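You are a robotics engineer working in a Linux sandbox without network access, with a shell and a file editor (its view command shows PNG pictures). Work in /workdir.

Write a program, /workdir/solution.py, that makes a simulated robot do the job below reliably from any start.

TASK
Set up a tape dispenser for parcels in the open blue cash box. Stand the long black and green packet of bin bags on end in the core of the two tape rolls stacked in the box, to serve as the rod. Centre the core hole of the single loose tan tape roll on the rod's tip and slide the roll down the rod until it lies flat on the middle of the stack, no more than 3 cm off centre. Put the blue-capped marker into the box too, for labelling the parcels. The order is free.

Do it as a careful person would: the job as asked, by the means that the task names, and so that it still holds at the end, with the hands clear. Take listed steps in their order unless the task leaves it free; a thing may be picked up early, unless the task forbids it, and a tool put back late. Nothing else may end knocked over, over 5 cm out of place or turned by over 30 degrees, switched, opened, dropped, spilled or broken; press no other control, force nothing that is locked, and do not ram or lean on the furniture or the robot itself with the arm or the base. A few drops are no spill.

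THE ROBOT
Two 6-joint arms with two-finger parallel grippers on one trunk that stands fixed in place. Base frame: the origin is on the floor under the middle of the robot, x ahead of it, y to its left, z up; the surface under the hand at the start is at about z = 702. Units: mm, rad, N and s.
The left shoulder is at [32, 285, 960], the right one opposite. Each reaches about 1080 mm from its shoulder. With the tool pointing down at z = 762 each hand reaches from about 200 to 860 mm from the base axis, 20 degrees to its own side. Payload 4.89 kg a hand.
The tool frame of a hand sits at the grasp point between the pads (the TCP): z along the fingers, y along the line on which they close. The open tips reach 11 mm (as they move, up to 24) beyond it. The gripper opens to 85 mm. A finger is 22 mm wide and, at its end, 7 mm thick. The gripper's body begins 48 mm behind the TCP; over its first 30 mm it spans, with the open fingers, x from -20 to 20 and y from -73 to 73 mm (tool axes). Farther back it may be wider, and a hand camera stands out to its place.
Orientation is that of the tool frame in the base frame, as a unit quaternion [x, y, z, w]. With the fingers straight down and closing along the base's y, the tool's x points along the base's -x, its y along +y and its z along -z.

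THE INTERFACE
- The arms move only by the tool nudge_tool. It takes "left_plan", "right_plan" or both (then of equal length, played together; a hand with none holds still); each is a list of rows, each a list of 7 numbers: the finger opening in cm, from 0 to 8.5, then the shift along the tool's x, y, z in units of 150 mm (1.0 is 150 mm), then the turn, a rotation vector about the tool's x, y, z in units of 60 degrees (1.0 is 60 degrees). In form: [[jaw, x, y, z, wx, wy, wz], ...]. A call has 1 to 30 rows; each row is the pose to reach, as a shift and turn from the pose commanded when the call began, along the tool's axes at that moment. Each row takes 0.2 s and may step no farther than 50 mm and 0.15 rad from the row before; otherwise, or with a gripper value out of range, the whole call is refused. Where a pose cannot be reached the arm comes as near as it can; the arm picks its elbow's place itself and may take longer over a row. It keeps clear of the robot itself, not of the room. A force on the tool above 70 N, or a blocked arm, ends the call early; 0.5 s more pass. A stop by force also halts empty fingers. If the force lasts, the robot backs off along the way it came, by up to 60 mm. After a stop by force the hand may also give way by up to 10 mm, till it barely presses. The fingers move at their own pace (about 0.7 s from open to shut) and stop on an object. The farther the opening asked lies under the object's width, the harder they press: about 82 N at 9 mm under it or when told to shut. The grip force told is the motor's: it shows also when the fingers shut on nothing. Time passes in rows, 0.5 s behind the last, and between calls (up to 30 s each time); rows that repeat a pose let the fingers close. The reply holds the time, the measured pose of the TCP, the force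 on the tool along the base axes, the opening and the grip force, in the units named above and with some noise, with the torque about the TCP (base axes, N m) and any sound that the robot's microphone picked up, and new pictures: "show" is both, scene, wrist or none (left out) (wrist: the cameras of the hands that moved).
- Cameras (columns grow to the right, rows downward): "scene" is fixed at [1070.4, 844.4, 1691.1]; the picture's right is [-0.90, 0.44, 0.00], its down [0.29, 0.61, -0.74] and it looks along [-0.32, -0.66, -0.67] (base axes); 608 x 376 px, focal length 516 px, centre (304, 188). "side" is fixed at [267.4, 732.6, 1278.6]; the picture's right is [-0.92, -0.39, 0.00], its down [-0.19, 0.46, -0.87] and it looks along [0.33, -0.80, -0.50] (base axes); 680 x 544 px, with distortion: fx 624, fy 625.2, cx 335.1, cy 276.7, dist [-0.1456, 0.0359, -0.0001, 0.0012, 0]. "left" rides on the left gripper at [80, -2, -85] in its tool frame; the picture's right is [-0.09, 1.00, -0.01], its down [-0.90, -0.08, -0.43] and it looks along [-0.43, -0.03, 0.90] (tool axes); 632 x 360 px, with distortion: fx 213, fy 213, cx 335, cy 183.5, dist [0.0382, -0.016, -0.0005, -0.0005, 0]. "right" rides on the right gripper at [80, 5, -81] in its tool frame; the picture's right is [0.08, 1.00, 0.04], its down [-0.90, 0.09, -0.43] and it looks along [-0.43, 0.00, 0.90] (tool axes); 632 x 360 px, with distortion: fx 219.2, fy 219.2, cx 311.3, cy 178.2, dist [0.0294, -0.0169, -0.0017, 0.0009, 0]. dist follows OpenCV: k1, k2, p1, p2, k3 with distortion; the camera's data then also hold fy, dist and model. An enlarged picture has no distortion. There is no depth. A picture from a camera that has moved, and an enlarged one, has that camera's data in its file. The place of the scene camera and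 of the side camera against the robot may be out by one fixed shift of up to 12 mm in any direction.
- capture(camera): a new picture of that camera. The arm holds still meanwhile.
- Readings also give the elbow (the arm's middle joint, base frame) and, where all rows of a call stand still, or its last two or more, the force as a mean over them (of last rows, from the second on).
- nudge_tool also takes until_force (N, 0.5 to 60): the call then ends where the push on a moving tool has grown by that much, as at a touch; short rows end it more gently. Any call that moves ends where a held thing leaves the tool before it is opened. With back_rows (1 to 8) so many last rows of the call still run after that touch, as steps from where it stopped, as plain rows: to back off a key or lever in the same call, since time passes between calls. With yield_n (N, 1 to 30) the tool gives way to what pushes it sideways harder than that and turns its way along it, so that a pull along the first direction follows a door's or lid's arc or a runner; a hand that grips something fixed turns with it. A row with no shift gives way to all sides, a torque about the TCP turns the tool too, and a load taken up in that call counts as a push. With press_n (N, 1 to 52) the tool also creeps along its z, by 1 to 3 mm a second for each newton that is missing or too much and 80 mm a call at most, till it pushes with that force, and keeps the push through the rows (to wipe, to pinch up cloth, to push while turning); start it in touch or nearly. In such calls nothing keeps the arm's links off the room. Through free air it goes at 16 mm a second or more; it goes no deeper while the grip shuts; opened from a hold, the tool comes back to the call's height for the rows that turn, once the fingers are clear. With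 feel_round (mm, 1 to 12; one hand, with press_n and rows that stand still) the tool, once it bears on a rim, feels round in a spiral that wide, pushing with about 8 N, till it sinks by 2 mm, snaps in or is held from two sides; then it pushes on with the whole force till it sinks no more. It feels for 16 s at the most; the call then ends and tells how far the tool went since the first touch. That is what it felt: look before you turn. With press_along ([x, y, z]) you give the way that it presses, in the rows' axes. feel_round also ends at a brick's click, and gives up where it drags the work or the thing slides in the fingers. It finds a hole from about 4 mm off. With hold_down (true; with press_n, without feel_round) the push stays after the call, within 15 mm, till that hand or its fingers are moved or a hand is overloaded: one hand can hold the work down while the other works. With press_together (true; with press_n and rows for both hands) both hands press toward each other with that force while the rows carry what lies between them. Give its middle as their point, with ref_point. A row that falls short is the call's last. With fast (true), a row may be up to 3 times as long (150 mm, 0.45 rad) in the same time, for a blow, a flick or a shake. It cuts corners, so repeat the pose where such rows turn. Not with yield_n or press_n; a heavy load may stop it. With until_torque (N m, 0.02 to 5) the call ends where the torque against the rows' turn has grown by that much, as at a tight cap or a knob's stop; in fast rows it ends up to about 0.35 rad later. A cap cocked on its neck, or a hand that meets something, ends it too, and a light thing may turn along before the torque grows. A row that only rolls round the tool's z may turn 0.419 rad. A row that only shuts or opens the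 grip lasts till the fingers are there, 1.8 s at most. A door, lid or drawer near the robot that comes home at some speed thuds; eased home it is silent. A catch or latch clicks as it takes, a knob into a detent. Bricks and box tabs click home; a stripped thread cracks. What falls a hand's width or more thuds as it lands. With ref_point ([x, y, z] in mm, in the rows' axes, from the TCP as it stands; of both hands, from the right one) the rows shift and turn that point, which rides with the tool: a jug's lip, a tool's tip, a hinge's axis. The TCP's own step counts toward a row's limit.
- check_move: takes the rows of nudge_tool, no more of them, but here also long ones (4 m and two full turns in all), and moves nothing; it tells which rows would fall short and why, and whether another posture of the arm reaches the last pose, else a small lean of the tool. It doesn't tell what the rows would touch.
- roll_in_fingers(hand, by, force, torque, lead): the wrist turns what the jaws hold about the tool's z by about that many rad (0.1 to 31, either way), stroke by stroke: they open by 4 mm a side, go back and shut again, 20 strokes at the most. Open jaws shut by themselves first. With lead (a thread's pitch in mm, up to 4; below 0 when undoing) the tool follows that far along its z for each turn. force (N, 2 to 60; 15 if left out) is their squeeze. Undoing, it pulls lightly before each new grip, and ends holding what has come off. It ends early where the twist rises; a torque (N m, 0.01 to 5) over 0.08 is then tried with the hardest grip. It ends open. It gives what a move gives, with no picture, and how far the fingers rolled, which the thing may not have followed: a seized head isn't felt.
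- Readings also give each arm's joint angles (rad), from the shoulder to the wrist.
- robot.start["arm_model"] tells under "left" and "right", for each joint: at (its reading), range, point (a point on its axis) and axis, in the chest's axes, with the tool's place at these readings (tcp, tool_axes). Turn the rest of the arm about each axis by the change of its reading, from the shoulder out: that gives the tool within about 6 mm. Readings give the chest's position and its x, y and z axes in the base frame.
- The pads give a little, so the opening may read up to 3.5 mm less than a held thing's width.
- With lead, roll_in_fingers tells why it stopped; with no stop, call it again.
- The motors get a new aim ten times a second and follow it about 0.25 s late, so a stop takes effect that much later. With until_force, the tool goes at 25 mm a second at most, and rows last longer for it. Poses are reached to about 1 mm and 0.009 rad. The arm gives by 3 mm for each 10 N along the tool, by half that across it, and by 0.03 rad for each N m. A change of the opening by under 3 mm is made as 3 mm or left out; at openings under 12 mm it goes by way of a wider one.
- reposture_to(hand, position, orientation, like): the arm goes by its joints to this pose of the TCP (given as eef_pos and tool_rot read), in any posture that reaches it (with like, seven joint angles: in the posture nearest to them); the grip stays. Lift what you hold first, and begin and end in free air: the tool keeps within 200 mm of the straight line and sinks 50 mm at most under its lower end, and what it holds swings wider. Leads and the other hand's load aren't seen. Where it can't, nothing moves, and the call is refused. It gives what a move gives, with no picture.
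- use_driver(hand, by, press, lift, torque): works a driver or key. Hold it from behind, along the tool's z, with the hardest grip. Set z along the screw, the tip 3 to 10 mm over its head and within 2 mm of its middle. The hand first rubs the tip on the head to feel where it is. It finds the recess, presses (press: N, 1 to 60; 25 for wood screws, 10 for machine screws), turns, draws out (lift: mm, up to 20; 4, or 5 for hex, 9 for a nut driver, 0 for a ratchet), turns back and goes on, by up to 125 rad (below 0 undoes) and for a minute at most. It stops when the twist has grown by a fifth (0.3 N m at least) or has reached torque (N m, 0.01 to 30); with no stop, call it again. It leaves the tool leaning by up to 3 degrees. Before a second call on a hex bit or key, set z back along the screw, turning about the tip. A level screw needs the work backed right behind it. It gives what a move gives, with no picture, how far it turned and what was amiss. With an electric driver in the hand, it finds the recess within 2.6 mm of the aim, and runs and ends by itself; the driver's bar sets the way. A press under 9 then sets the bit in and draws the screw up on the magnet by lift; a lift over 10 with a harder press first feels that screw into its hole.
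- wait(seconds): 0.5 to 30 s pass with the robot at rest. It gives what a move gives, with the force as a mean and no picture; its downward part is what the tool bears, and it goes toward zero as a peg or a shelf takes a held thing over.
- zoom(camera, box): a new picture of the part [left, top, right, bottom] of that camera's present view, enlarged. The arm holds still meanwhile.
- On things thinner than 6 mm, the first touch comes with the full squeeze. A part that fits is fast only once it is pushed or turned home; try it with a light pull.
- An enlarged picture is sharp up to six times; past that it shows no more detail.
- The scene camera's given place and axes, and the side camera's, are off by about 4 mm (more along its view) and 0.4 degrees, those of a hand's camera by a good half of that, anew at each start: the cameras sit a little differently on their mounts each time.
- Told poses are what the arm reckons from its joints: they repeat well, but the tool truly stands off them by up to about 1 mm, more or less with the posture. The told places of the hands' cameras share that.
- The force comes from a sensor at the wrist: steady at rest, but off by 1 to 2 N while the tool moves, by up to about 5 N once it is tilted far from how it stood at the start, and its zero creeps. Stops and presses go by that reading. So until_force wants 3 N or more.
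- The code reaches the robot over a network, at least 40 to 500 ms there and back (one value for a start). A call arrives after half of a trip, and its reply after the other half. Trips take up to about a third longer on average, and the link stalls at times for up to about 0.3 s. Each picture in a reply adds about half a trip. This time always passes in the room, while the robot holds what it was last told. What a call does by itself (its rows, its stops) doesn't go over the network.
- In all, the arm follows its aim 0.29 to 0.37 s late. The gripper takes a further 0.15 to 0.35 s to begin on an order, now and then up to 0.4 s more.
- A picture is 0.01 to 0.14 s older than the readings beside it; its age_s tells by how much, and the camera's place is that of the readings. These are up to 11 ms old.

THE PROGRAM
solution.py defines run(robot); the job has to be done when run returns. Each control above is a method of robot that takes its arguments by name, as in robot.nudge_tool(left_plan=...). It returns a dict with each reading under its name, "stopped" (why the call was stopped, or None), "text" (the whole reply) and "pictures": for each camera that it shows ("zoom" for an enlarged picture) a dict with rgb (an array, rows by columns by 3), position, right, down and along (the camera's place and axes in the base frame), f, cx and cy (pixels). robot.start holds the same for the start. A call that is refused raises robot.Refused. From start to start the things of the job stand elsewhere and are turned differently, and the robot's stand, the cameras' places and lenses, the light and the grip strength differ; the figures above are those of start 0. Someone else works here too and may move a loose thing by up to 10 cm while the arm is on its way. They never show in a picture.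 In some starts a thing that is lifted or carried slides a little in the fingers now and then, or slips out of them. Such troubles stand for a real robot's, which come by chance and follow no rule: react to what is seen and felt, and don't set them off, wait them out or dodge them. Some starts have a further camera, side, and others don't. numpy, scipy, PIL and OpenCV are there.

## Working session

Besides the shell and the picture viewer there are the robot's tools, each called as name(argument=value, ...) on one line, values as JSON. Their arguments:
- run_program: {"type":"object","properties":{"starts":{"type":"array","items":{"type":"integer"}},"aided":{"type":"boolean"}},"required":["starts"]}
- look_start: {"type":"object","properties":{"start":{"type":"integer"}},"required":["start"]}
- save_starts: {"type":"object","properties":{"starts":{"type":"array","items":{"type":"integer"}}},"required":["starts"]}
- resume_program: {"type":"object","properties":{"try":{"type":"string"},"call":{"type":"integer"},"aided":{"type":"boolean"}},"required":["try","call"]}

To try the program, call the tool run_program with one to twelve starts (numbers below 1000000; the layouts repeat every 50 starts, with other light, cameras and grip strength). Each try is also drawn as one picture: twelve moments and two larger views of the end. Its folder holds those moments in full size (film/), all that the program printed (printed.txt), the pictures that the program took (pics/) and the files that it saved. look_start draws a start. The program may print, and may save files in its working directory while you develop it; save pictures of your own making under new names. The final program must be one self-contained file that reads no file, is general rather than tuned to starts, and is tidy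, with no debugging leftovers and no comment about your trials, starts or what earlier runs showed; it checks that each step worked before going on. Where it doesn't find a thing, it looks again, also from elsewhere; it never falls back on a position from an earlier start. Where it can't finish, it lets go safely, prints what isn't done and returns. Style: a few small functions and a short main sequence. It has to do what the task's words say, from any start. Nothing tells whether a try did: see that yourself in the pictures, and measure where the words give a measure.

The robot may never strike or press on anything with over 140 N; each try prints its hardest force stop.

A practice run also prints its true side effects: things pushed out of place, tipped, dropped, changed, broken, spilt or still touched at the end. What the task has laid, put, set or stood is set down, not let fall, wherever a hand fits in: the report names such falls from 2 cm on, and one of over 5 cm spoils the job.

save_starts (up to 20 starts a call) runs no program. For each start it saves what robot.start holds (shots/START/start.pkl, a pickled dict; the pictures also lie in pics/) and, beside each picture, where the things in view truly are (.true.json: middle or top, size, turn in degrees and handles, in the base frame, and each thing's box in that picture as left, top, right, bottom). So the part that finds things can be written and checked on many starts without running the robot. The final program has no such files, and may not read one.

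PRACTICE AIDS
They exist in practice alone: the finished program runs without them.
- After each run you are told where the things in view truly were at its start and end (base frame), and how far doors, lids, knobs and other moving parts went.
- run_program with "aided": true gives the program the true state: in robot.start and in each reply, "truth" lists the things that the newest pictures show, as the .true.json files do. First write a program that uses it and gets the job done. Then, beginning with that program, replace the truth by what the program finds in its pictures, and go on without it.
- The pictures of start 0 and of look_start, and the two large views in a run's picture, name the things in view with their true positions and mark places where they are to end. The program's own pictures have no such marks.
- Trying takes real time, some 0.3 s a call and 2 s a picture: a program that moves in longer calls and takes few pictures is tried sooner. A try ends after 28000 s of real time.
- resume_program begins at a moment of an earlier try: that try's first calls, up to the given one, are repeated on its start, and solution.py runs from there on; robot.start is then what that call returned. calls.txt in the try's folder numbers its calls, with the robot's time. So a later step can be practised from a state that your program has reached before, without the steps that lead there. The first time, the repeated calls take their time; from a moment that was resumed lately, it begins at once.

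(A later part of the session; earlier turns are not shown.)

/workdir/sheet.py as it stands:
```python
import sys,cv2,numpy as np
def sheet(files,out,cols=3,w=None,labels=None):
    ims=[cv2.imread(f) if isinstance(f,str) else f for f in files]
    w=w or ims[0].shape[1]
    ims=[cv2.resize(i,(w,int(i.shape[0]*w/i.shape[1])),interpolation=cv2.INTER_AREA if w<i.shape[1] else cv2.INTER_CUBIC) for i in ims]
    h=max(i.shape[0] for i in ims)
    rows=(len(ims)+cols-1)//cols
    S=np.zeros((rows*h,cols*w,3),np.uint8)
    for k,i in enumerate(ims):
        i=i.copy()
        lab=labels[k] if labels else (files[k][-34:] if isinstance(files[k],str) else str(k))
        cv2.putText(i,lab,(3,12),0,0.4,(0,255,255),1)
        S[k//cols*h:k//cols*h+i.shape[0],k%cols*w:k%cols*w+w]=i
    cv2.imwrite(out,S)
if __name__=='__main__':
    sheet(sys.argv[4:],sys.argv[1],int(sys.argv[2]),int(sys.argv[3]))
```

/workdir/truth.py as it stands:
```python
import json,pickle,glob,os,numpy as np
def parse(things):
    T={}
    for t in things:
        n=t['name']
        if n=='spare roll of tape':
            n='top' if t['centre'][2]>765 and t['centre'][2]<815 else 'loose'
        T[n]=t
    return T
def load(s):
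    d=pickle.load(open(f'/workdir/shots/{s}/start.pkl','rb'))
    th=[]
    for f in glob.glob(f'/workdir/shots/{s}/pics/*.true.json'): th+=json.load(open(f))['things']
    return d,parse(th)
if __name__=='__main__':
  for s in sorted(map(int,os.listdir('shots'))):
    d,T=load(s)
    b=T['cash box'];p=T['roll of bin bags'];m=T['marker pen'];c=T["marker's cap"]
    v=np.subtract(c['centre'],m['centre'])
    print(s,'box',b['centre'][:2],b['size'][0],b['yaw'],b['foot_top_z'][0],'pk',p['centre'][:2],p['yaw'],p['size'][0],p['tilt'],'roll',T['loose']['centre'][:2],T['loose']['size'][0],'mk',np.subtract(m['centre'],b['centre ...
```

View /workdir/my/a.png

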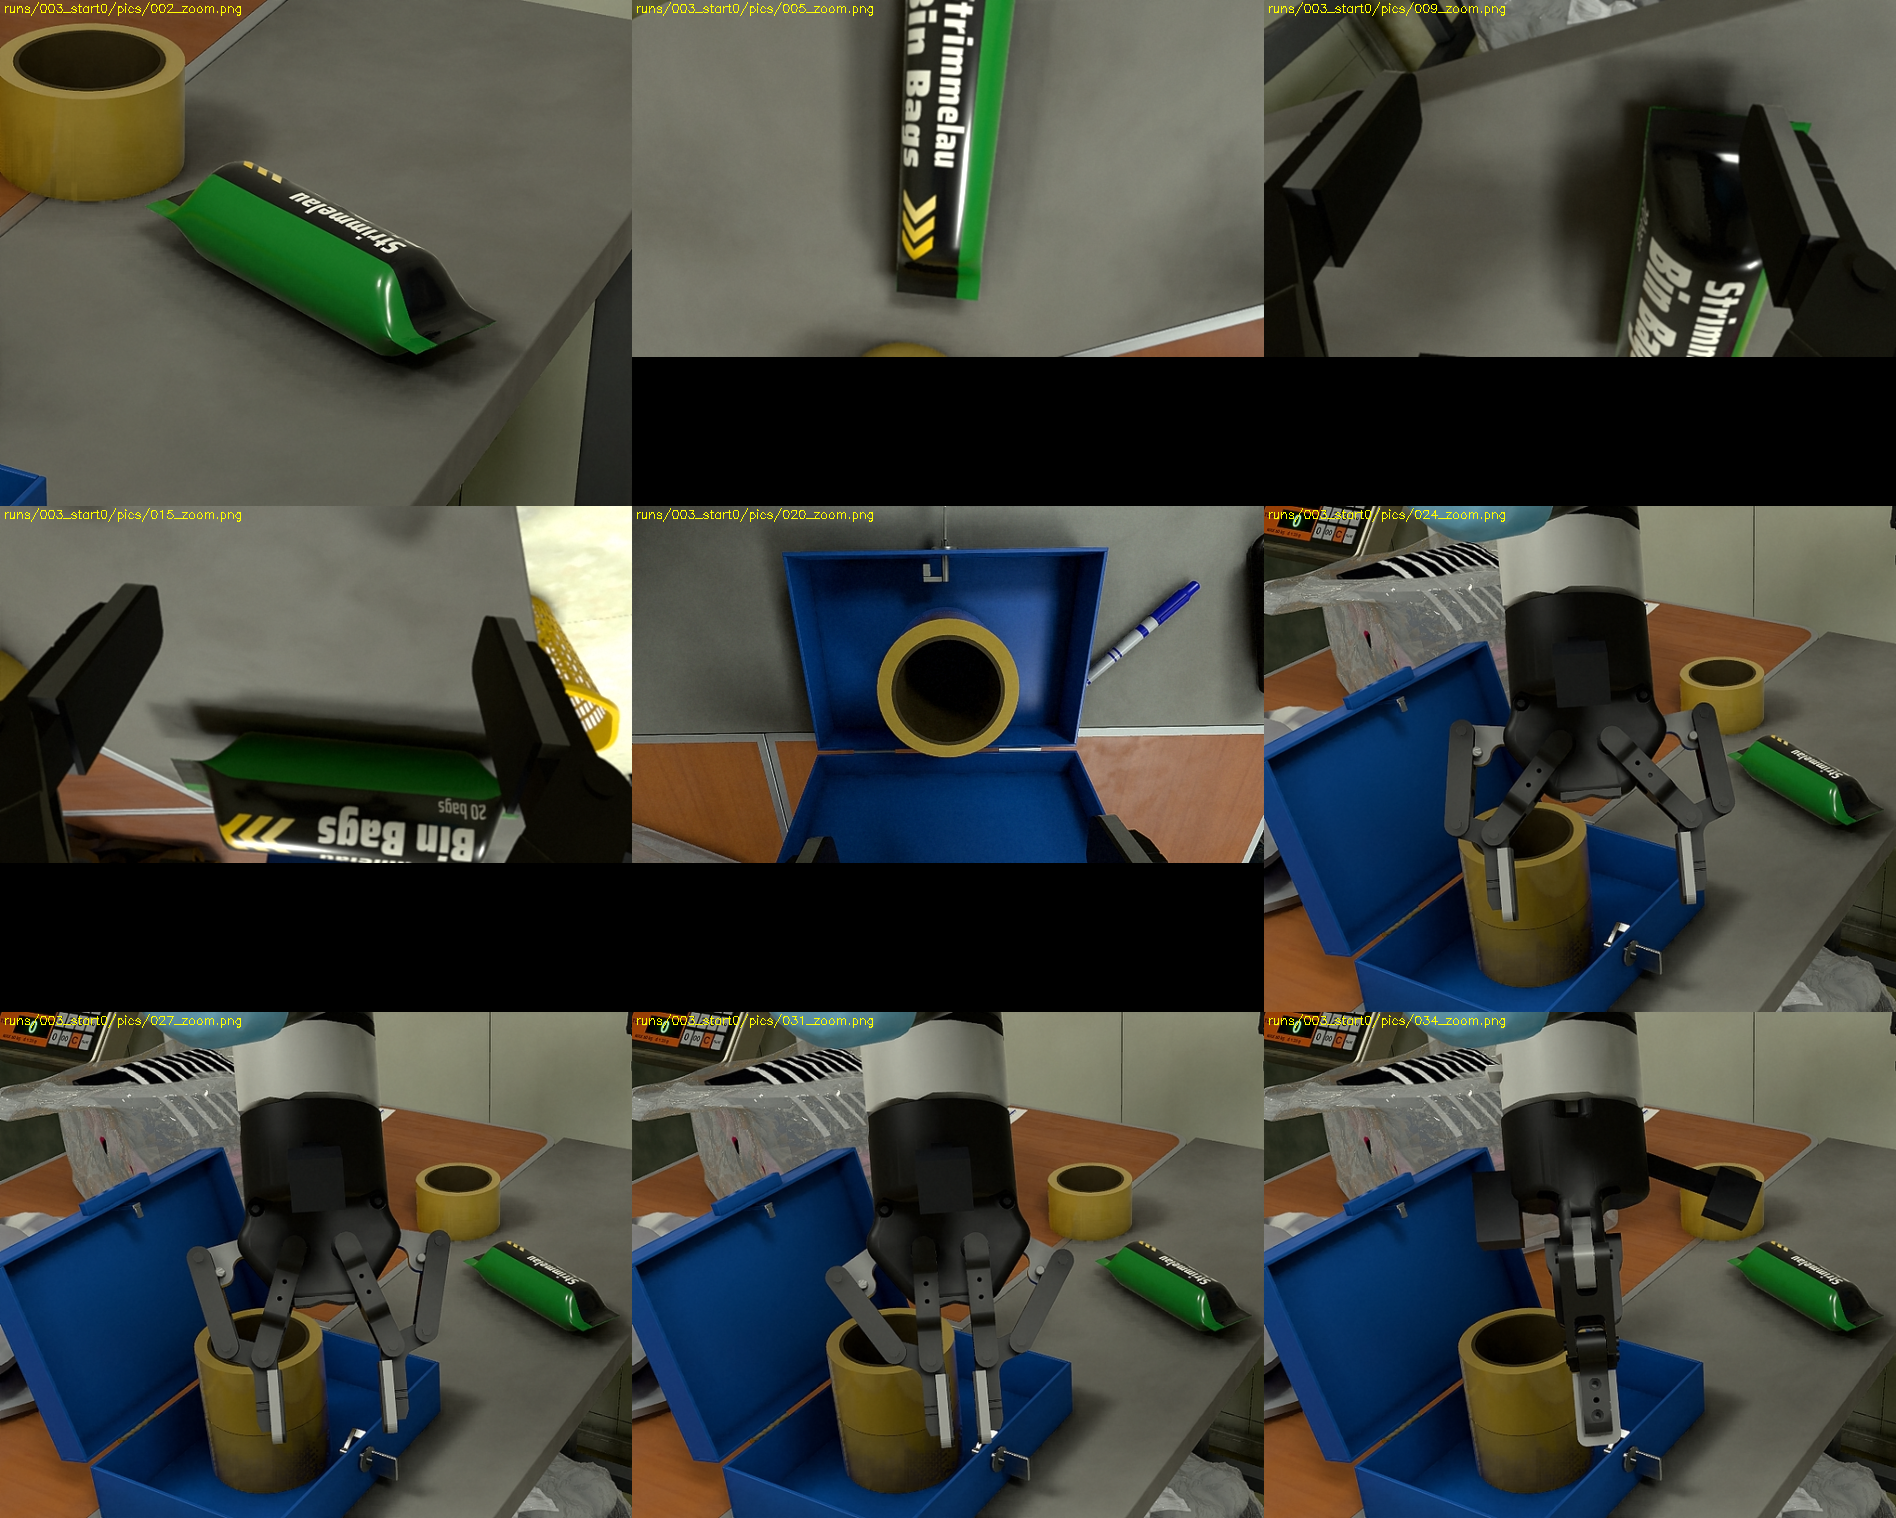

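```bash
cd /workdir && cat > cam.py <<'E'
import json,cv2,numpy as np
def loadpic(path):
    c=json.load(open(path+'.json'))
    for k in('position','right','down','along','dist'):
        if k in c:c[k]=np.array(c[k],float)
    c['rgb']=cv2.imread(path+'.png')[...,::-1].copy()
    return c
def project(c,P):
    v=np.asarray(P,float)-c['position'];z=np.maximum(v@c['along'],1e-3)
    x,y=v@c['right']/z,v@c['down']/z
    if 'dist' in c:
        k1,k2,p1,p2,k3=c['dist'];r=np.minimum(x*x+y*y,9);g=1+r*(k1+r*(k2+r*k3))
        x,y=x*g+2*p1*x*y+p2*(r+2*x*x),y*g+p1*(r+2*y*y)+2*p2*x*y
    return np.stack([c['cx']+c['f']*x,c['cy']+c.get('fy',c['f'])*y],-1)
def plane(c,o,a,b,ra,rb,k=4,grid=10):
    A,B=np.meshgrid(np.arange(ra[0],ra[1],1/k),np.arange(rb[0],rb[1],1/k))
    uv=project(c,np.array(o)+A[...,None]*np.array(a)+B[...,None]*np.array(b)).astype(np.float32)-0.5
    im=cv2.remap(c['rgb'],uv[...,0],uv[...,1],cv2.INTER_LINEAR)[...,::-1].copy()
    im=(255*(im/255.)**0.6).astype(np.uint8)
    if grid:
      ov=im.copy()
      for t in range(int(np.ceil(ra[0]/grid))*grid,ra[1],grid):
        x=int((t-ra[0])*k);cv2.line(ov,(x,0),(x,9999),(0,0,255) if t%50==0 else (255,255,255),1)
      for t in range(int(np.ceil(rb[0]/grid))*grid,rb[1],grid):
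        x=int((t-rb[0])*k);cv2.line(ov,(0,x),(9999,x),(0,0,255) if t%50==0 else (255,255,255),1)
      im=cv2.addWeighted(im,.7,ov,.3,0)
      for t in range(int(np.ceil(ra[0]/50))*50,ra[1],50): cv2.putText(im,str(t),(int((t-ra[0])*k),28),0,.45,(0,255,255),1)
      for t in range(int(np.ceil(rb[0]/50))*50,rb[1],50): cv2.putText(im,str(t),(0,int((t-rb[0])*k)),0,.45,(0,255,255),1)
    return im
E
python3 - <<'E'
from cam import *
from sheet import sheet
from scipy.spatial.transform import Rotation as Rot
d='runs/003_start0/pics/'
R=Rot.from_quat([0.462,0.836,0.143,-0.26]).as_matrix();P=[520.6,330.7,949.9]
R2=Rot.from_quat([-0.263,0.918,0.287,-0.083]).as_matrix()
ims=[plane(loadpic(d+'031_zoom'),P,R[:,1],R[:,2],(-100,100),(-160,40),3),plane(loadpic(d+'027_zoom'),P,R[:,1],R[:,2],(-100,100),(-160,40),3),plane(loadpic(d+'034_zoom'),P,R2[:,0],R2[:,2],(-90,110),(-160,40),3)]
a=np.radians(-4);u=np.array([np.cos(a),np.sin(a),0]);v=np.array([-u[1],u[0],0])
ims.append(plane(loadpic(d+'020_zoom'),[705,122,756],v,u,(-150,150),(-150,150),2))
ims.append(plane(loadpic(d+'020_zoom'),[714,121,821],v,u,(-60,60),(-60,60),5))
a=np.radians(-28);u=np.array([np.cos(a),np.sin(a),0]);v=np.array([-u[1],u[0],0])
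ims.append(plane(loadpic(d+'004_right'),[593,-257,728],v,u,(-100,100),(-100,100),3))
sheet(ims,'my/a.png',3)
import glob,pickle
print(set((p.get('model'),) for f in glob.glob('shots/*/start.pkl') for p in pickle.load(open(f,'rb'))['pictures'].values()))
for s in range(0,40,3):
  D=pickle.load(open(f'shots/{s}/start.pkl','rb'))
  for h in('left','right'):
    p=D['pictures'][h];R=Rot.from_quat(D[h+'_tool_rot']).as_matrix()
    print(s,h,(R.T@(p['position']-D[h+'_eef_pos'])).round(),(R.T@p['along']).round(2),p['f'],p['cx'],p['cy'],p['dist'],p['rgb'].shape)
E
```

```text
{(None,), ('radial',)}
0 left [ 80.  -3. -84.] [-0.43 -0.03  0.9 ] 213.0 335.0 183.5 [ 0.0382 -0.016  -0.0005 -0.0005  0.    ] (360, 632, 3)
0 right [ 80.   7. -82.] [-0.43 -0.    0.9 ] 219.2 311.3 178.2 [ 0.0294 -0.0169 -0.0017  0.0009  0.    ] (360, 632, 3)
3 left [ 79.  -1. -81.] [-0.48 -0.02  0.88] 164.2 316.1 183.5 [ 0.0505 -0.0069 -0.0006  0.0003  0.    ] (360, 632, 3)
3 right [ 79.  -2. -81.] [-0.36 -0.05  0.93] 146.6 315.8 176.4 [ 0.0543 -0.0085 -0.0005 -0.0002  0.    ] (360, 632, 3)
6 left [ 82.   1. -83.] [-0.42  0.02  0.91] 240.4 330.7 177.7 [ 0.0044 -0.0141 -0.0006  0.0002  0.    ] (360, 632, 3)
6 right [ 77.   6. -85.] [-0.44 -0.01  0.9 ] 194.5 323.3 169.3 [ 0.0433 -0.0139  0.001   0.001   0.    ] (360, 632, 3)
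9 left [ 85.   3. -85.] [-0.49  0.03  0.87] 156.6 311.2 177.4 [ 0.0347  0.003   0.0018 -0.0016  0.    ] (360, 632, 3)
9 right [ 83.  -2. -84.] [-0.37 -0.05  0.93] 159.9 314.7 186.1 [ 0.0514 -0.0039 -0.0001  0.0008  0.    ] (360, 632, 3)
12 left [ 77.   4. -86.] [-0.36 -0.03  0.93] 232.7 331.4 183.0 [-0.0068 -0.0099  0.0015 -0.0014  0.    ] (360, 632, 3)
12 right [ 76.  -4. -85.] [-0.44 -0.    0.9 ] 171.6 315.7 174.7 [ 0.0544 -0.0085 -0.0015 -0.0007  0.    ] (360, 632, 3)
15 left [ 83.   1. -84.] [-0.43 -0.05  0.9 ] 179.0 313.8 179.2 [ 0.0335  0.0102 -0.0006  0.0001  0.    ] (360, 632, 3)
15 right [ 78.   5. -84.] [-0.4   0.02  0.92] 213.3 297.0 178.6 [0.0002 0.0253 0.0009 0.0004 0.    ] (360, 632, 3)
18 left [ 82.  -7. -83.] [-0.5   0.02  0.86] 289.9 322.9 181.8 [ 0.0077 -0.033  -0.0014  0.0006  0.    ] (360, 632, 3)
18 right [ 82.   7. -82.] [-0.35 -0.03  0.94] 169.0 321.3 178.6 [-0.0096 -0.0015  0.0009  0.0022  0.    ] (360, 632, 3)
21 left [ 85.  -1. -85.] [-0.43 -0.02  0.9 ] 162.4 323.8 183.0 [ 0.014   0.0034  0.0001 -0.0006  0.    ] (360, 632, 3)
21 right [ 84.   7. -88.] [-0.4  -0.02  0.92] 187.4 325.7 187.4 [-0.0098 -0.0009  0.0001 -0.0004  0.    ] (360, 632, 3)
24 left [ 82.   3. -86.] [-0.49  0.05  0.87] 167.4 319.1 190.5 [-0.0041  0.0102  0.0005 -0.0014  0.    ] (360, 632, 3)
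24 right [ 74.   7. -84.] [-0.37  0.05  0.93] 192.8 315.1 183.7 [-0.0092 -0.0045 -0.     -0.0001  0.    ] (360, 632, 3)
27 left [ 79.   3. -80.] [-0.49  0.04  0.87] 162.9 314.6 181.2 [-0.0057  0.0062  0.0008 -0.0021  0.    ] (360, 632, 3)
27 right [ 80.  -4. -83.] [-0.4  -0.03  0.92] 190.1 309.1 177.1 [-0.0084  0.0192 -0.0004 -0.0008  0.    ] (360, 632, 3)
30 left [ 79.  -6. -85.] [-0.4  -0.02  0.92] 171.7 319.7 172.3 [ 0.0541 -0.0103  0.001   0.0015  0.    ] (360, 632, 3)
30 right [ 82.   6. -81.] [-0.36 -0.03  0.93] 205.1 317.5 174.2 [-0.0137 -0.0051  0.0004 -0.0006  0.    ] (360, 632, 3)
33 left [ 83.  -2. -85.] [-0.42 -0.01  0.91] 168.2 297.0 180.2 [ 0.0277 -0.0052 -0.0003  0.0002  0.    ] (360, 632, 3)
33 right [ 82.  -1. -85.] [-0.47  0.01  0.88] 277.9 301.3 174.3 [-0.0064 -0.0196 -0.0006 -0.0011  0.    ] (360, 632, 3)
36 left [ 75.  -6. -81.] [-0.45 -0.04  0.89] 229.0 313.0 175.8 [ 0.0171 -0.0166  0.0016  0.0017  0.    ] (360, 632, 3)
36 right [ 80.  -0. -84.] [-0.47 -0.01  0.88] 250.7 313.7 177.5 [ 0.0387 -0.0293 -0.0002  0.0006  0.    ] (360, 632, 3)
39 left [ 84.   2. -84.] [-0.35  0.04  0.94] 157.2 312.3 185.0 [ 0.0226  0.0047 -0.0008 -0.0012  0.    ] (360, 632, 3)
39 right [ 80.   1. -84.] [-0.39  0.04  0.92] 201.8 300.4 177.1 [ 0.0546 -0.0177  0.0005 -0.0004  0.    ] (360, 632, 3)
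```

View /workdir/my/a.png

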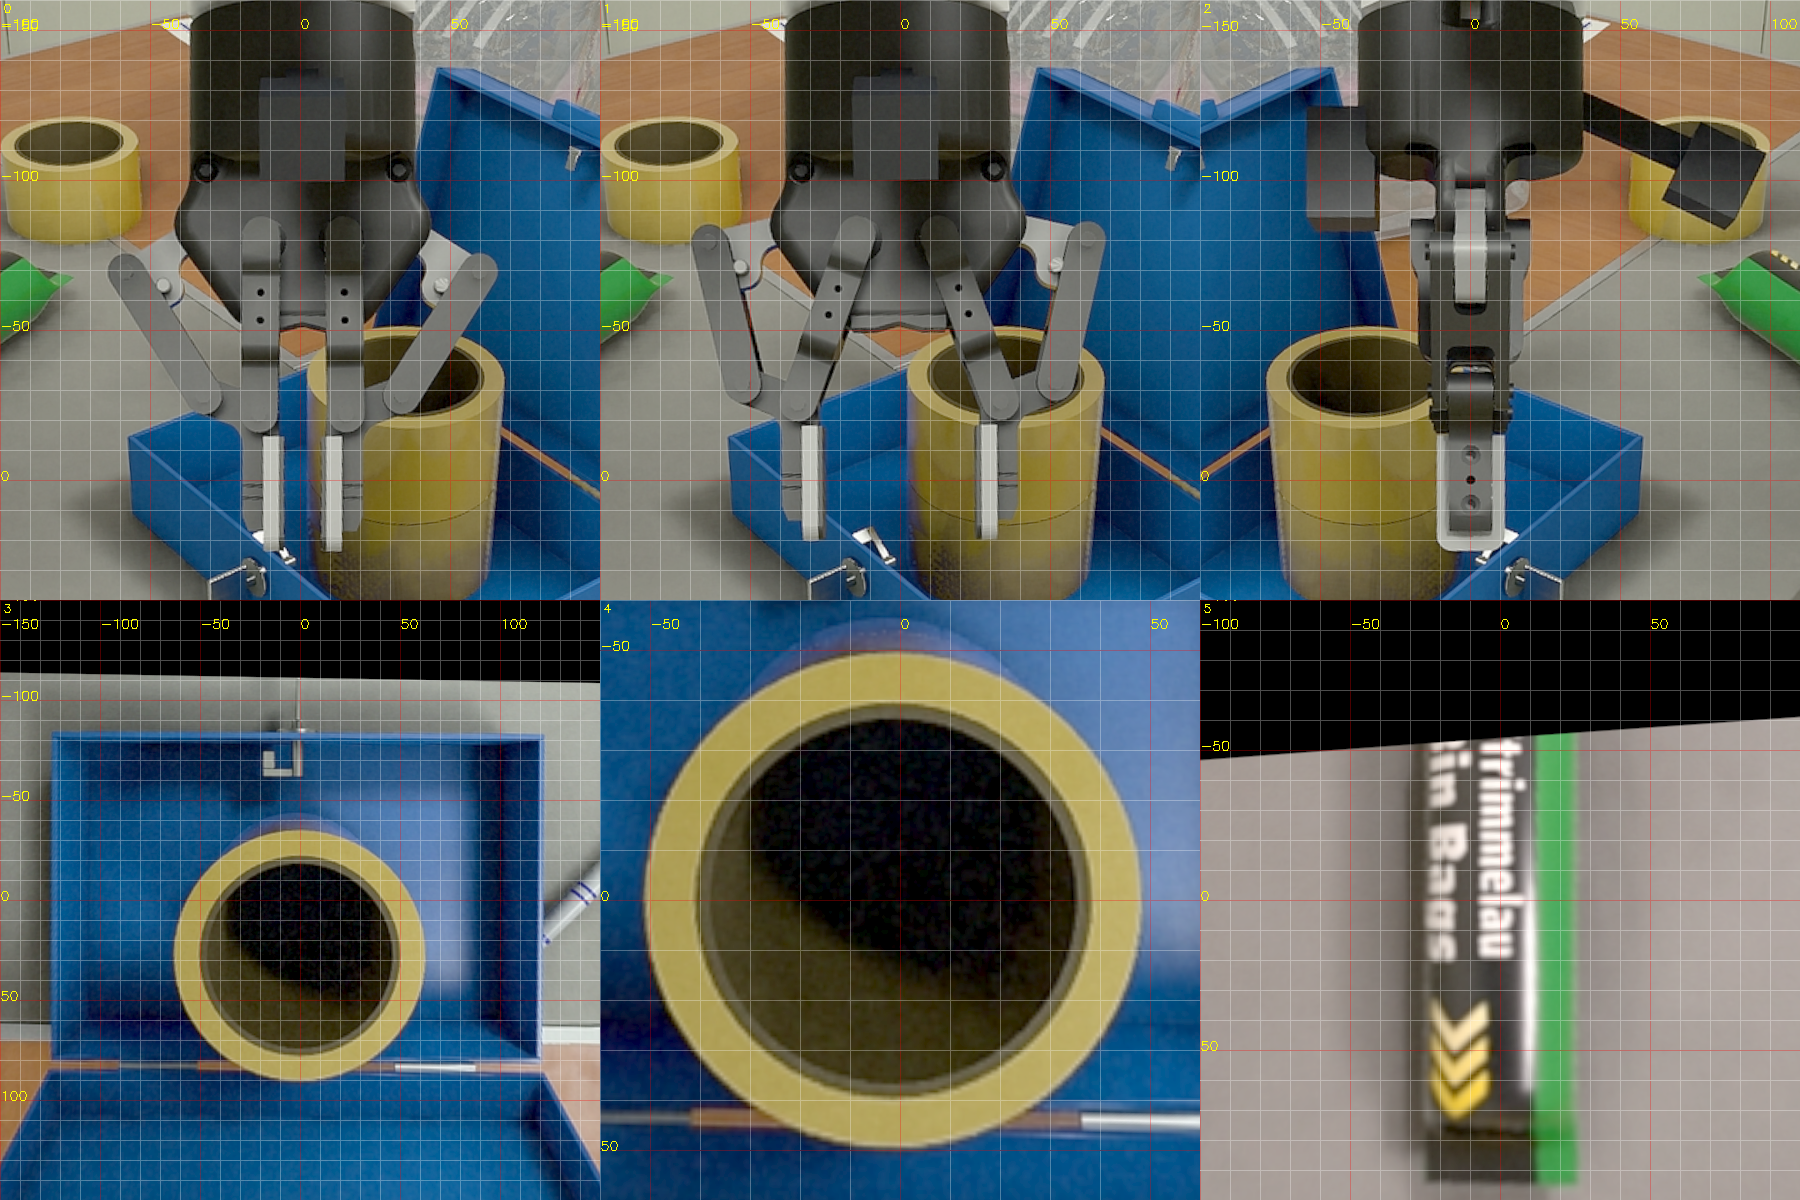

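```bash
cd /workdir
cat > mkopt.py <<'E'
import numpy as np
from scipy.spatial.transform import Rotation as Rot
from scipy.optimize import differential_evolution
def grip(o):
    e=(o-12)/2;P=[]
    def box(x,ys,zs):
        for y in ys:
            for z in zs:
                for xx in (-x,0,x):
                    P.append((xx,y,z));P.append((xx,-y,z))
    box(11,[13.5+e],np.linspace(-15,21,8));box(8,[13.5+e],[24]);box(7.5,[20+e],np.linspace(-18,17,8));box(13,[30+e],[-20])
    for t in np.linspace(0,1,12): box(13.5,[(38+e)*(1-t)+(64+e/4)*t],[-24*(1-t)-66*t])
    box(13.5,[64+e/4],[-72]);box(13.5,[52],[-80]);box(15,[42],[-88]);box(19.5,[20+e/2],np.linspace(-87,-40,10))
    for z in(-100,-130,-160):
        for a in np.arange(12)*np.pi/6:P.append((38*np.cos(a),38*np.sin(a),z))
    for x in(-55,63,97):
        for y in(-13,13):P.append((x,y,-85));P.append((x,y,-115))
    return np.array(P)
G=grip(19)
DOWN=np.diag([-1.,1,-1])
def clear(P,W,H=116):
    # origin: stack axis on floor; u away from the robot
    s=W/249;front=-(84+9)*s+2.5;back=71*s-2.5;side=122.5*s-2.5;h=53*s
    r=np.hypot(P[:,0],P[:,1])
    def d2(a,b): return np.where((a>0)&(b>0),np.hypot(a,b),np.maximum(a,b))
    st=d2(r-50,P[:,2]-H)
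    ins=np.minimum(np.minimum(P[:,0]-front,back-P[:,0]),side-abs(P[:,1]))
    wall=d2(ins,P[:,2]-h)
    lid=np.where(P[:,2]>h,d2((back+(P[:,2]-h)*0.268-P[:,0])*.96,abs(P[:,1])-side),99)
    lock=d2(d2(P[:,0]-front-20,abs(P[:,1]+8)-12),P[:,2]-45)
    return st.min(),wall.min(),lid.min(),lock.min()
def ev(x,W=232,show=False):
    u,v,yaw,pitch,roll,g=x;L=142*W/249
    A=Rot.from_euler('z',yaw,degrees=True).as_matrix()
    R=A@Rot.from_euler('x',roll,degrees=True).as_matrix()@Rot.from_euler('y',pitch,degrees=True).as_matrix()@DOWN
    c=np.array([u,v,6.5]);M=c+np.linspace(-L/2+5,L/2-5,15)[:,None]*A[:,0]
    tcp=c+g*A[:,0]-R[:,2]*(19+abs(pitch)*.1)
    a=clear(tcp+G@R.T,W);b=np.array(clear(M,W))-7
    if show:print(np.round(x),np.round(a,1),b.round(1),'tcp',tcp.round())
    return -min(min(a),b.min())
if __name__=='__main__':
  for pb,rb,gb in[(0,0,30),(0,0,55),(0,15,55),(25,0,40),(25,15,25),(25,15,40),(25,15,55),(40,25,55)]:
    r=differential_evolution(ev,[(-70,10),(0,110),(-30,120),(-pb-.01,pb+.01),(-rb-.01,rb+.01),(-gb,gb)],seed=1,maxiter=120,popsize=15,tol=1e-3)
    print(pb,rb,gb,round(-r.fun,1),end=' ');ev(r.x,show=True)
E
python3 mkopt.py
```

```text
0 0 30 -3.9 [-4. 68. 34. -0.  0. 27.] [-3.7 -3.9  8.5 67.7] [ 2.2  2.2 92.  24.7] tcp [18. 83. 26.]
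0 0 55 3.7 [-12.  65.  -1.  -0.  -0. -54.] [ 3.7  3.7 87.6 20.4] [ 8.5  3.8 92.  55.2] tcp [-66.  66.  26.]
0 15 55 4.0 [-12.  61.  -1.  -0.  -3. -55.] [ 4.   4.  87.6 19.6] [ 4.   4.1 92.  50.9] tcp [-67.  63.  25.]
25 0 40 5.2 [-11.  62.   0. -18.   0. -40.] [ 5.2  5.2 99.  14. ] [ 5.2  5.2 92.  50.7] tcp [-57.  62.  26.]
25 15 25 3.7 [-14.  65. -12. -18.  10. -25.] [ 3.7  3.7 93.8 14.9] [ 3.9  3.7 92.  63.3] tcp [-45.  68.  26.]
25 15 40 5.3 [-11.  65.   1. -18.   2. -40.] [ 5.3  5.3 99.  13.9] [ 8.5  5.4 92.  53.6] tcp [-57.  64.  26.]
25 15 55 5.6 [-10.  65.   0. -14.   2. -44.] [ 5.6  5.6 99.  14.9] [ 7.7  5.7 92.  53.3] tcp [-59.  64.  26.]
40 25 55 5.7 [-10.  65.   0. -13.   2. -45.] [ 5.7  5.7 99.  15.1] [ 8.5  5.7 92.  53.9] tcp [-60.  64.  26.]
```

```bash
cd /workdir && cat > mkopt2.py <<'E'
from mkopt import *
def ev(x,tilt,W=232,show=False):
    u,v,yaw,pitch,roll,g=x;L=142*W/249
    A=Rot.from_euler('ZY',[yaw,tilt],degrees=True).as_matrix()
    R=A@Rot.from_euler('x',roll,degrees=True).as_matrix()@Rot.from_euler('y',pitch,degrees=True).as_matrix()@DOWN
    c=np.array([u,v,6.5+L/2*np.sin(np.radians(tilt))]);M=c+np.linspace(-L/2+5,L/2-5,15)[:,None]*A[:,0]
    tcp=c+g*A[:,0]-R[:,2]*(19+abs(pitch)*.1)
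    a=clear(tcp+G@R.T,W);b=np.array(clear(M,W))-7
    if show:print(np.round(x),np.round(a,1),b.round(1),'tcp',tcp.round(),'fall',round(c[2]-6.5,1))
    return -min(min(a),b.min())
for tilt,pb,rb,gb in[(4,0,0,45),(4,25,0,40),(7,0,0,40),(7,25,0,40),(7,25,10,40),(10,0,0,40),(10,25,10,35)]:
    r=differential_evolution(ev,[(-70,10),(0,110),(-30,30),(-pb-.01,pb+.01),(-rb-.01,rb+.01),(-gb,gb)],args=(tilt,),seed=1,maxiter=100,popsize=12,tol=1e-3)
    print(tilt,pb,rb,gb,round(-r.fun,1),end=' ');ev(r.x,tilt,show=True)
for W in (232,241,250):
  for tilt in (0,3,5):
    r=differential_evolution(ev,[(-70,10),(0,110),(-.01,.01),(-15.01,-15),(-.01,.01),(-42.1,-42)],args=(tilt,W),seed=1,maxiter=50,popsize=10,tol=1e-3)
    print(W,tilt,round(-r.fun,1),end=' ');ev(r.x,tilt,W,show=True)
E
python3 mkopt2.py
```

```text
4 0 0 45 3.8 [-14.  70. -12.  -0.  -0. -45.] [ 3.8  3.8 72.2 35.9] [ 8.6  3.8 92.  68.5] tcp [-56.  80.  33.] fall 4.6
4 25 0 40 3.9 [-13.  72. -14.  -4.   0. -40.] [ 6.5  3.9 73.8 39.4] [10.1  5.5 92.  72.2] tcp [-51.  82.  33.] fall 4.6
7 0 0 40 0.1 [-1. 74. 30. -0.  0. 18.] [ 0.1  0.1  0.1 87.4] [ 7.7  0.1 92.  34.3] tcp [17. 84. 31.] fall 8.1
7 25 0 40 8.0 [-10.  70. -14. -14.   0. -36.] [ 8.   8.  82.9 39.8] [ 8.   8.  92.  69.7] tcp [-47.  79.  39.] fall 8.1
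7 25 10 40 8.8 [-10.  72. -17. -25.  10. -24.] [ 8.8  8.8 89.9 31.5] [ 8.8  8.8 92.  73.3] tcp [-41.  77.  38.] fall 8.1
10 0 0 40 0.4 [-7. 74. 30. -0. -0. 20.] [ 0.4  0.4  0.4 94.1] [11.   0.4 92.  33.2] tcp [13. 86. 33.] fall 11.5
10 25 10 35 2.4 [  2.  70.  30. -10.  -2.  29.] [ 2.5  2.4  2.4 78.2] [ 2.5  2.5 92.  31.4] tcp [27. 85. 33.] fall 11.5
232 0 5.3 [-11.  62.  -0. -15.   0. -42.] [ 5.3  5.3 99.  15.1] [ 5.4  5.3 92.  51.4] tcp [-58.  62.  26.] fall 0.0
232 3 4.9 [-11.  67.  -0. -15.  -0. -42.] [ 4.9  4.9 99.  22.3] [ 9.7  4.9 92.  55.6] tcp [-57.  67.  32.] fall 3.5
232 5 5.2 [-11.  75.  -0. -15.   0. -42.] [ 5.2  5.2 98.1 31.8] [18.   5.2 92.  64. ] tcp [-57.  75.  36.] fall 5.8
241 0 6.1 [-11.  65.  -0. -15.   0. -42.] [ 6.2  6.2 99.  17. ] [ 7.5  6.1 92.  53.5] tcp [-58.  65.  26.] fall 0.0
241 3 5.8 [-11.  69.  -0. -15.   0. -42.] [ 5.8  5.8 99.  24.5] [12.1  5.8 92.  58.1] tcp [-57.  69.  32.] fall 3.6
241 5 5.9 [-11.  77.  -0. -15.   0. -42.] [ 5.9  5.9 99.  33.8] [20.2  5.9 92.  66.2] tcp [-57.  77.  36.] fall 6.0
250 0 6.5 [-11.  66.   0. -15.   0. -42.] [ 7.2  7.4 99.  18.4] [ 9.2  6.5 92.  55.1] tcp [-58.  66.  26.] fall 0.0
250 3 6.6 [-11.  71.  -0. -15.   0. -42.] [ 6.6  6.6 99.  26.6] [14.4  6.6 92.  60.4] tcp [-57.  71.  32.] fall 3.7
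250 5 6.0 [-12.  75.  -0. -15.   0. -42.] [ 6.   6.  99.  32.1] [18.2  6.  92.  64.1] tcp [-57.  75.  37.] fall 6.2
```

```bash
cd /workdir
cat > solution.py <<'E'
import numpy as np, pickle
from scipy.spatial.transform import Rotation as Rot
UP=np.array([0,0,1.])
def heading(y): return np.array([np.cos(np.radians(y)),np.sin(np.radians(y)),0])
def bearing(v): return np.degrees(np.arctan2(v[1],v[0]))
def wrap(a): return (a+180)%360-180
def axes(yaw,pitch): return Rot.from_euler('ZY',[yaw,pitch+180],degrees=True).as_matrix()
LOG=[]
class Arm:
    def __init__(s,robot,name):
        s.r=robot;s.n=name;s.last=robot.start;s.yaw=0;s.pitch=0;s.jaw=85
    @property
    def p(s): return np.array(s.last[s.n+'_eef_pos'])
    @property
    def R(s): return Rot.from_quat(s.last[s.n+'_tool_rot']).as_matrix()
    def rows(s,p,yaw,pitch,step=35,turn=7):
        n=int(max(np.linalg.norm(p-s.p)/step,np.hypot(yaw-s.yaw,pitch-s.pitch)/turn))+1
        out=[]
        for t in np.arange(1,n+1)/n:
            w=Rot.from_matrix(s.R.T@axes(s.yaw+t*(yaw-s.yaw),s.pitch+t*(pitch-s.pitch))).as_rotvec(degrees=True)
            out.append([s.jaw/10,*(s.R.T@(p-s.p)*t/150),*(w/60)])
        return out
    def go(s,p,yaw=None,pitch=None,step=35,**k):
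        p=np.array(p,float);yaw=s.yaw if yaw is None else yaw;pitch=s.pitch if pitch is None else pitch
        rows=s.rows(p,yaw,pitch,step)
        if len(rows)>30:
            s.go((p+s.p)/2,(yaw+s.yaw)/2,(pitch+s.pitch)/2,step,**k)
            return s.go(p,yaw,pitch,step,**k)
        s.last=s.r.nudge_tool(**{s.n+'_plan':rows},**k)
        s.yaw,s.pitch=yaw,pitch
        s.say(p)
        return s.last
    def say(s,p):
        l=s.last;n=s.n
        extra=[x for x in l['text'].split('\n') if not x.startswith(('left','right','chest','clock'))]
        LOG.append(f"{l['clock']} {n} {s.p} err {np.linalg.norm(p-s.p):.1f} {np.degrees(Rot.from_matrix(s.R.T@axes(s.yaw,s.pitch)).magnitude()):.1f} y{s.yaw:.0f} p{s.pitch:.0f} o {l[n+'_opening']} g {l[n+'_grasp_force']} F {l[n+'_contact_force']} T {l[n+'_wrist_torque']} {l['stopped']} {extra}")
    def grip(s,jaw):
        s.jaw=jaw
        s.last=s.r.nudge_tool(**{s.n+'_plan':[[jaw/10,0,0,0,0,0,0]]*2});s.say(s.p)
    def can(s,p,yaw,pitch):
        o=s.r.check_move(**{s.n+'_plan':s.rows(p,yaw,pitch,60,15)})
        LOG.append('check '+str((p,yaw,pitch))+str({k:v for k,v in o.items() if k not in('truth','pictures')})[:700])
        return o
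    def look(s,tag):
        o=s.r.capture(camera=s.n)
        T={}
        for t in o['truth']:
            T.setdefault(t['name'],[]).append(t)
        LOG.append(tag+' '+str([(t['name'][:9],t['centre'],t.get('yaw'),t.get('tilt'),(s.R.T@(t['centre']-s.p)).round().tolist()) for t in o['truth'] if t['name'][:6] in ('roll o','spare ','marker') and np.linalg.norm(t['centre']-s.p)<150]))
        return T
    def above(s,P,h,yaw):
        s.go(P+UP*h-axes(yaw,25)@[80,0,-84],yaw,25)
def run(robot):
    try: job(robot)
    finally: open('log.txt','w').write('\n'.join(LOG))
def job(robot):
    L=Arm(robot,'left');R=Arm(robot,'right')
    L.above(np.array([660,200,700.]),450,0);T=L.look('survey')
    R.above(np.array([660,-330,700.]),450,0);T2=R.look('survey')
    box=T['cash box'][0];table=box['foot_top_z'][0];byaw=box['yaw']+90
    st=np.array(T['roll of packing tape'][0]['centre']);st[2]=table+119
    L.above(st,250,0);L.look('box')
    def mk(T):
        a,b=np.array(T['marker pen'][0]['centre']),np.array(T["marker's cap"][0]['centre'])
        y=bearing(a-b);return b+heading(y)*8,y
    g,y=mk(T)
    L.above(g+heading(y)*20,280,y);g,y=mk(L.look('marker'))
    for i in range(3):
        L.jaw=35;L.go(g+UP*90-axes(y,-15)[:,2]*20,y,-15);g2,y=mk(L.look('premarker'))
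        if np.linalg.norm(g-g2)<3:break
        g=g2
    p=g-axes(y,-15)[:,2]*20
    L.go(p+UP*15);L.go(p-UP*10,step=2,until_force=4);L.go(L.p+UP*1.5);L.look('atmarker')
    L.grip(9);L.look('gripped')
    L.go(L.p+UP*100);L.look('lifted')
    u,v=heading(byaw),heading(byaw+90)
    p=st+v*65-u*(11+41);p[2]=table+10;p-=axes(byaw,-15)[:,2]*20
    L.go(p+UP*100+v*60,byaw);L.go(p+UP*80+v*10);L.look('overbox')
    L.go(p+UP*50,until_force=6);L.go(p+UP*10,until_force=6);L.go(p-UP*10,step=2,until_force=4);L.go(L.p+UP*1.5)
    L.grip(20);L.look('released')
    L.go(L.p+UP*60);L.go(L.p+UP*120+v*10);L.jaw=85
    L.above(st,250,0);L.look('box')
    L.go(st+heading(120)*150+UP*130,-60,-45);L.look('watch')
    # packet
    A=35
    def pk(T):
        t=T['roll of bin bags'][0];return np.array(t['centre']),t['yaw'],t['size']
    c,a,size=pk(T2)
    base=bearing(c-[60,-420,0])-13
    cands=sorted([wrap(a-base)+base,wrap(a+180-base)+base],key=lambda y:abs(y-base))
    for y in cands:
        o=R.can(c+heading(y)*(146-size[0]/2)+UP*130,y,A)
        if 'short' not in o['text']:break
    R.go(c+heading(y)*(146-size[0]/2)+UP*260,y,A)
    R.go(c+heading(y)*(146-size[0]/2)+UP*150,y,A);c,a,size=pk(R.look('packet'))
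    for i in range(3):
        y+=(a-y+90)%180-90
        g=c+heading(y)*(146-size[0]/2)+UP*4
        R.go(g+UP*60,y,A);c2,a,size=pk(R.look('prepacket'))
        if np.linalg.norm(c-c2)<3:break
        c=c2
    R.go(g,until_force=8);R.look('atpacket');R.grip(size[1]-6);R.look('gripped')
    R.go(R.p+UP*30);R.look('lifted')
    R.go(R.p+UP*200);R.look('lifted')
    h=heading(30)
    R.go(st-h*170+UP*175,30,A-90);R.look('turned')
    R.go(st+h*4+UP*175);R.look('overstack');L.look('overstack')
    R.go(st+h*4+UP*45,until_force=5);R.go(st+h*4+UP*20,step=2,until_force=4);R.look('down');L.look('down')
    R.go(R.p+h*8,pitch=A-90-3)
    R.grip(70);R.look('released')
    R.go(R.p-R.R[:,2]*70);R.jaw=85;R.look('back');L.look('rod')
    R.go(R.p+UP*100)
    R.above(st,260,0);T=R.look('rod')
    rod=pk(T)[0];print('rod',rod-st,T['roll of bin bags'][0]['tilt'])
    def lo(T): return np.array(max(T['spare roll of tape'],key=lambda t:np.linalg.norm(t['centre']-st))['centre'])+UP*29
    c=lo(T2)
    R.above(c,280,0);c=lo(R.look('roll'))
    for i in range(3):
        y=-60;R.jaw=40
        g=c-heading(y+90)*42.2
        R.go(g+UP*70,y,0);c2=lo(R.look('preroll'))
        if np.linalg.norm(c-c2)<3:break
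        c=c2
    R.go(g-UP*2,until_force=8);R.look('atroll');R.grip(8);R.look('gripped')
    R.go(R.p+UP*30);R.look('lifted')
    R.go([*R.p[:2],st[2]+170]);R.look('lifted')
    tip=st+(rod-st)*2;tip[2]=table+3+size[0]
    R.go(tip-h*42.2+UP*90);R.look('overrod');L.look('overrod')
    R.go([*(tip*.7+st*.3-h*42.2)[:2],st[2]+56+30],until_force=5);R.look('onrod');L.look('onrod')
    R.go(st-h*42.2+UP*(56+10),until_force=5)
    R.go(st-h*42.2+UP*(56-8),step=2,until_force=4);R.look('down');L.look('down')
    R.grip(21);R.go(R.p+UP*80);R.jaw=85
    R.above(st,280,0);T=R.look('final');L.look('final')
E
```

```text
(no output)
```

run_program(starts=[0], aided=true)

```text
start 0: the program crashed; ended at 104 s after 69 calls; force stops 0; side effects: none; picture: runs/004_start0/film.png
truly, at the start (base frame, mm): roll of bin bags middle [593.0, -257.0, 728.0], turned -28.0 degrees; cash box middle [705.0, 122.0, 730.0], turned -94.0 degrees; spare roll of tape middle [755.0, -363.0, 731.0], turned 52.0 degrees; spare roll of tape middle [714.0, 121.0, 792.0], turned 86.0 degrees; marker pen middle [717.0, 294.0, 709.0], turned -51.0 degrees; cash box's key middle [625.0, 121.0, 734.0], turned to -0.0 degrees (shut 0.0, open 90.0); cash box's lid middle [834.0, 112.0, 834.0], turned to 105.0 degrees (shut 0.0, open 105.0); roll of packing tape middle [714.0, 121.0, 734.0], turned 86.0 degrees; marker's cap middle [680.0, 337.0, 709.0], turned -51.0 degrees
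truly, at the end (base frame, mm): roll of bin bags middle [706.0, 113.0, 787.0], turned -147.0 degrees; cash box middle [706.0, 122.0, 730.0], turned -94.0 degrees; spare roll of tape middle [757.0, -366.0, 731.0], turned 53.0 degrees; spare roll of tape middle [697.0, 110.0, 796.0], turned 83.0 degrees; marker pen middle [716.0, 189.0, 711.0], turned 86.0 degrees; cash box's lid middle [834.0, 112.0, 834.0], turned to 105.0 degrees (shut 0.0, open 105.0); roll of packing tape middle [723.0, 125.0, 734.0], turned 84.0 degrees; marker's cap middle [659.0, 193.0, 712.0], turned 86.0 degrees; cash box's key middle [625.0, 121.0, 734.0], turned to -0.0 degrees (shut 0.0, open 90.0); stapler arm middle [700.0, 440.0, 745.0], turned to -0.0 degrees (shut 0.0, open 9.0); stapler middle [702.0, 440.0, 719.0], turned -161.0 degrees
truly, parts that move: cash box's key turns from 0 (shut) to 90 (open) degrees: -0 at the start, -0 to -0 on the way, -0 at the end; cash box's lid turns from 0 (shut) to 105 (open) degrees: 105 at the start, 105 to 105 on the way, 105 at the end; stapler arm turns from 0 (shut) to 9 (open) degrees: -0 at the start, -0 to -0 on the way, -0 at the end
rod [ -8.  -8. -34.] 119
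Traceback (most recent call last):
  File "solution.py", line 54, in run
    try: job(robot)
         ~~~^^^^^^^
  File "solution.py", line 117, in job
    R.above(c,280,0);c=lo(R.look('roll'))
    ~~~~~~~^^^^^^^^^
  File "solution.py", line 52, in above
    s.go(P+UP*h-axes(yaw,25)@[80,0,-84],yaw,25)
    ~~~~^^^^^^^^^^^^^^^^^^^^^^^^^^^^^^^^^^^^^^^
  File "solution.py", line 29, in go
    s.last=s.r.nudge_tool(**{s.n+'_plan':rows},**k)
           ~~~~~~~~~~~~~~^^^^^^^^^^^^^^^^^^^^^^^^^^
Refused: row 1 steps farther than a row can; nothing moved
```

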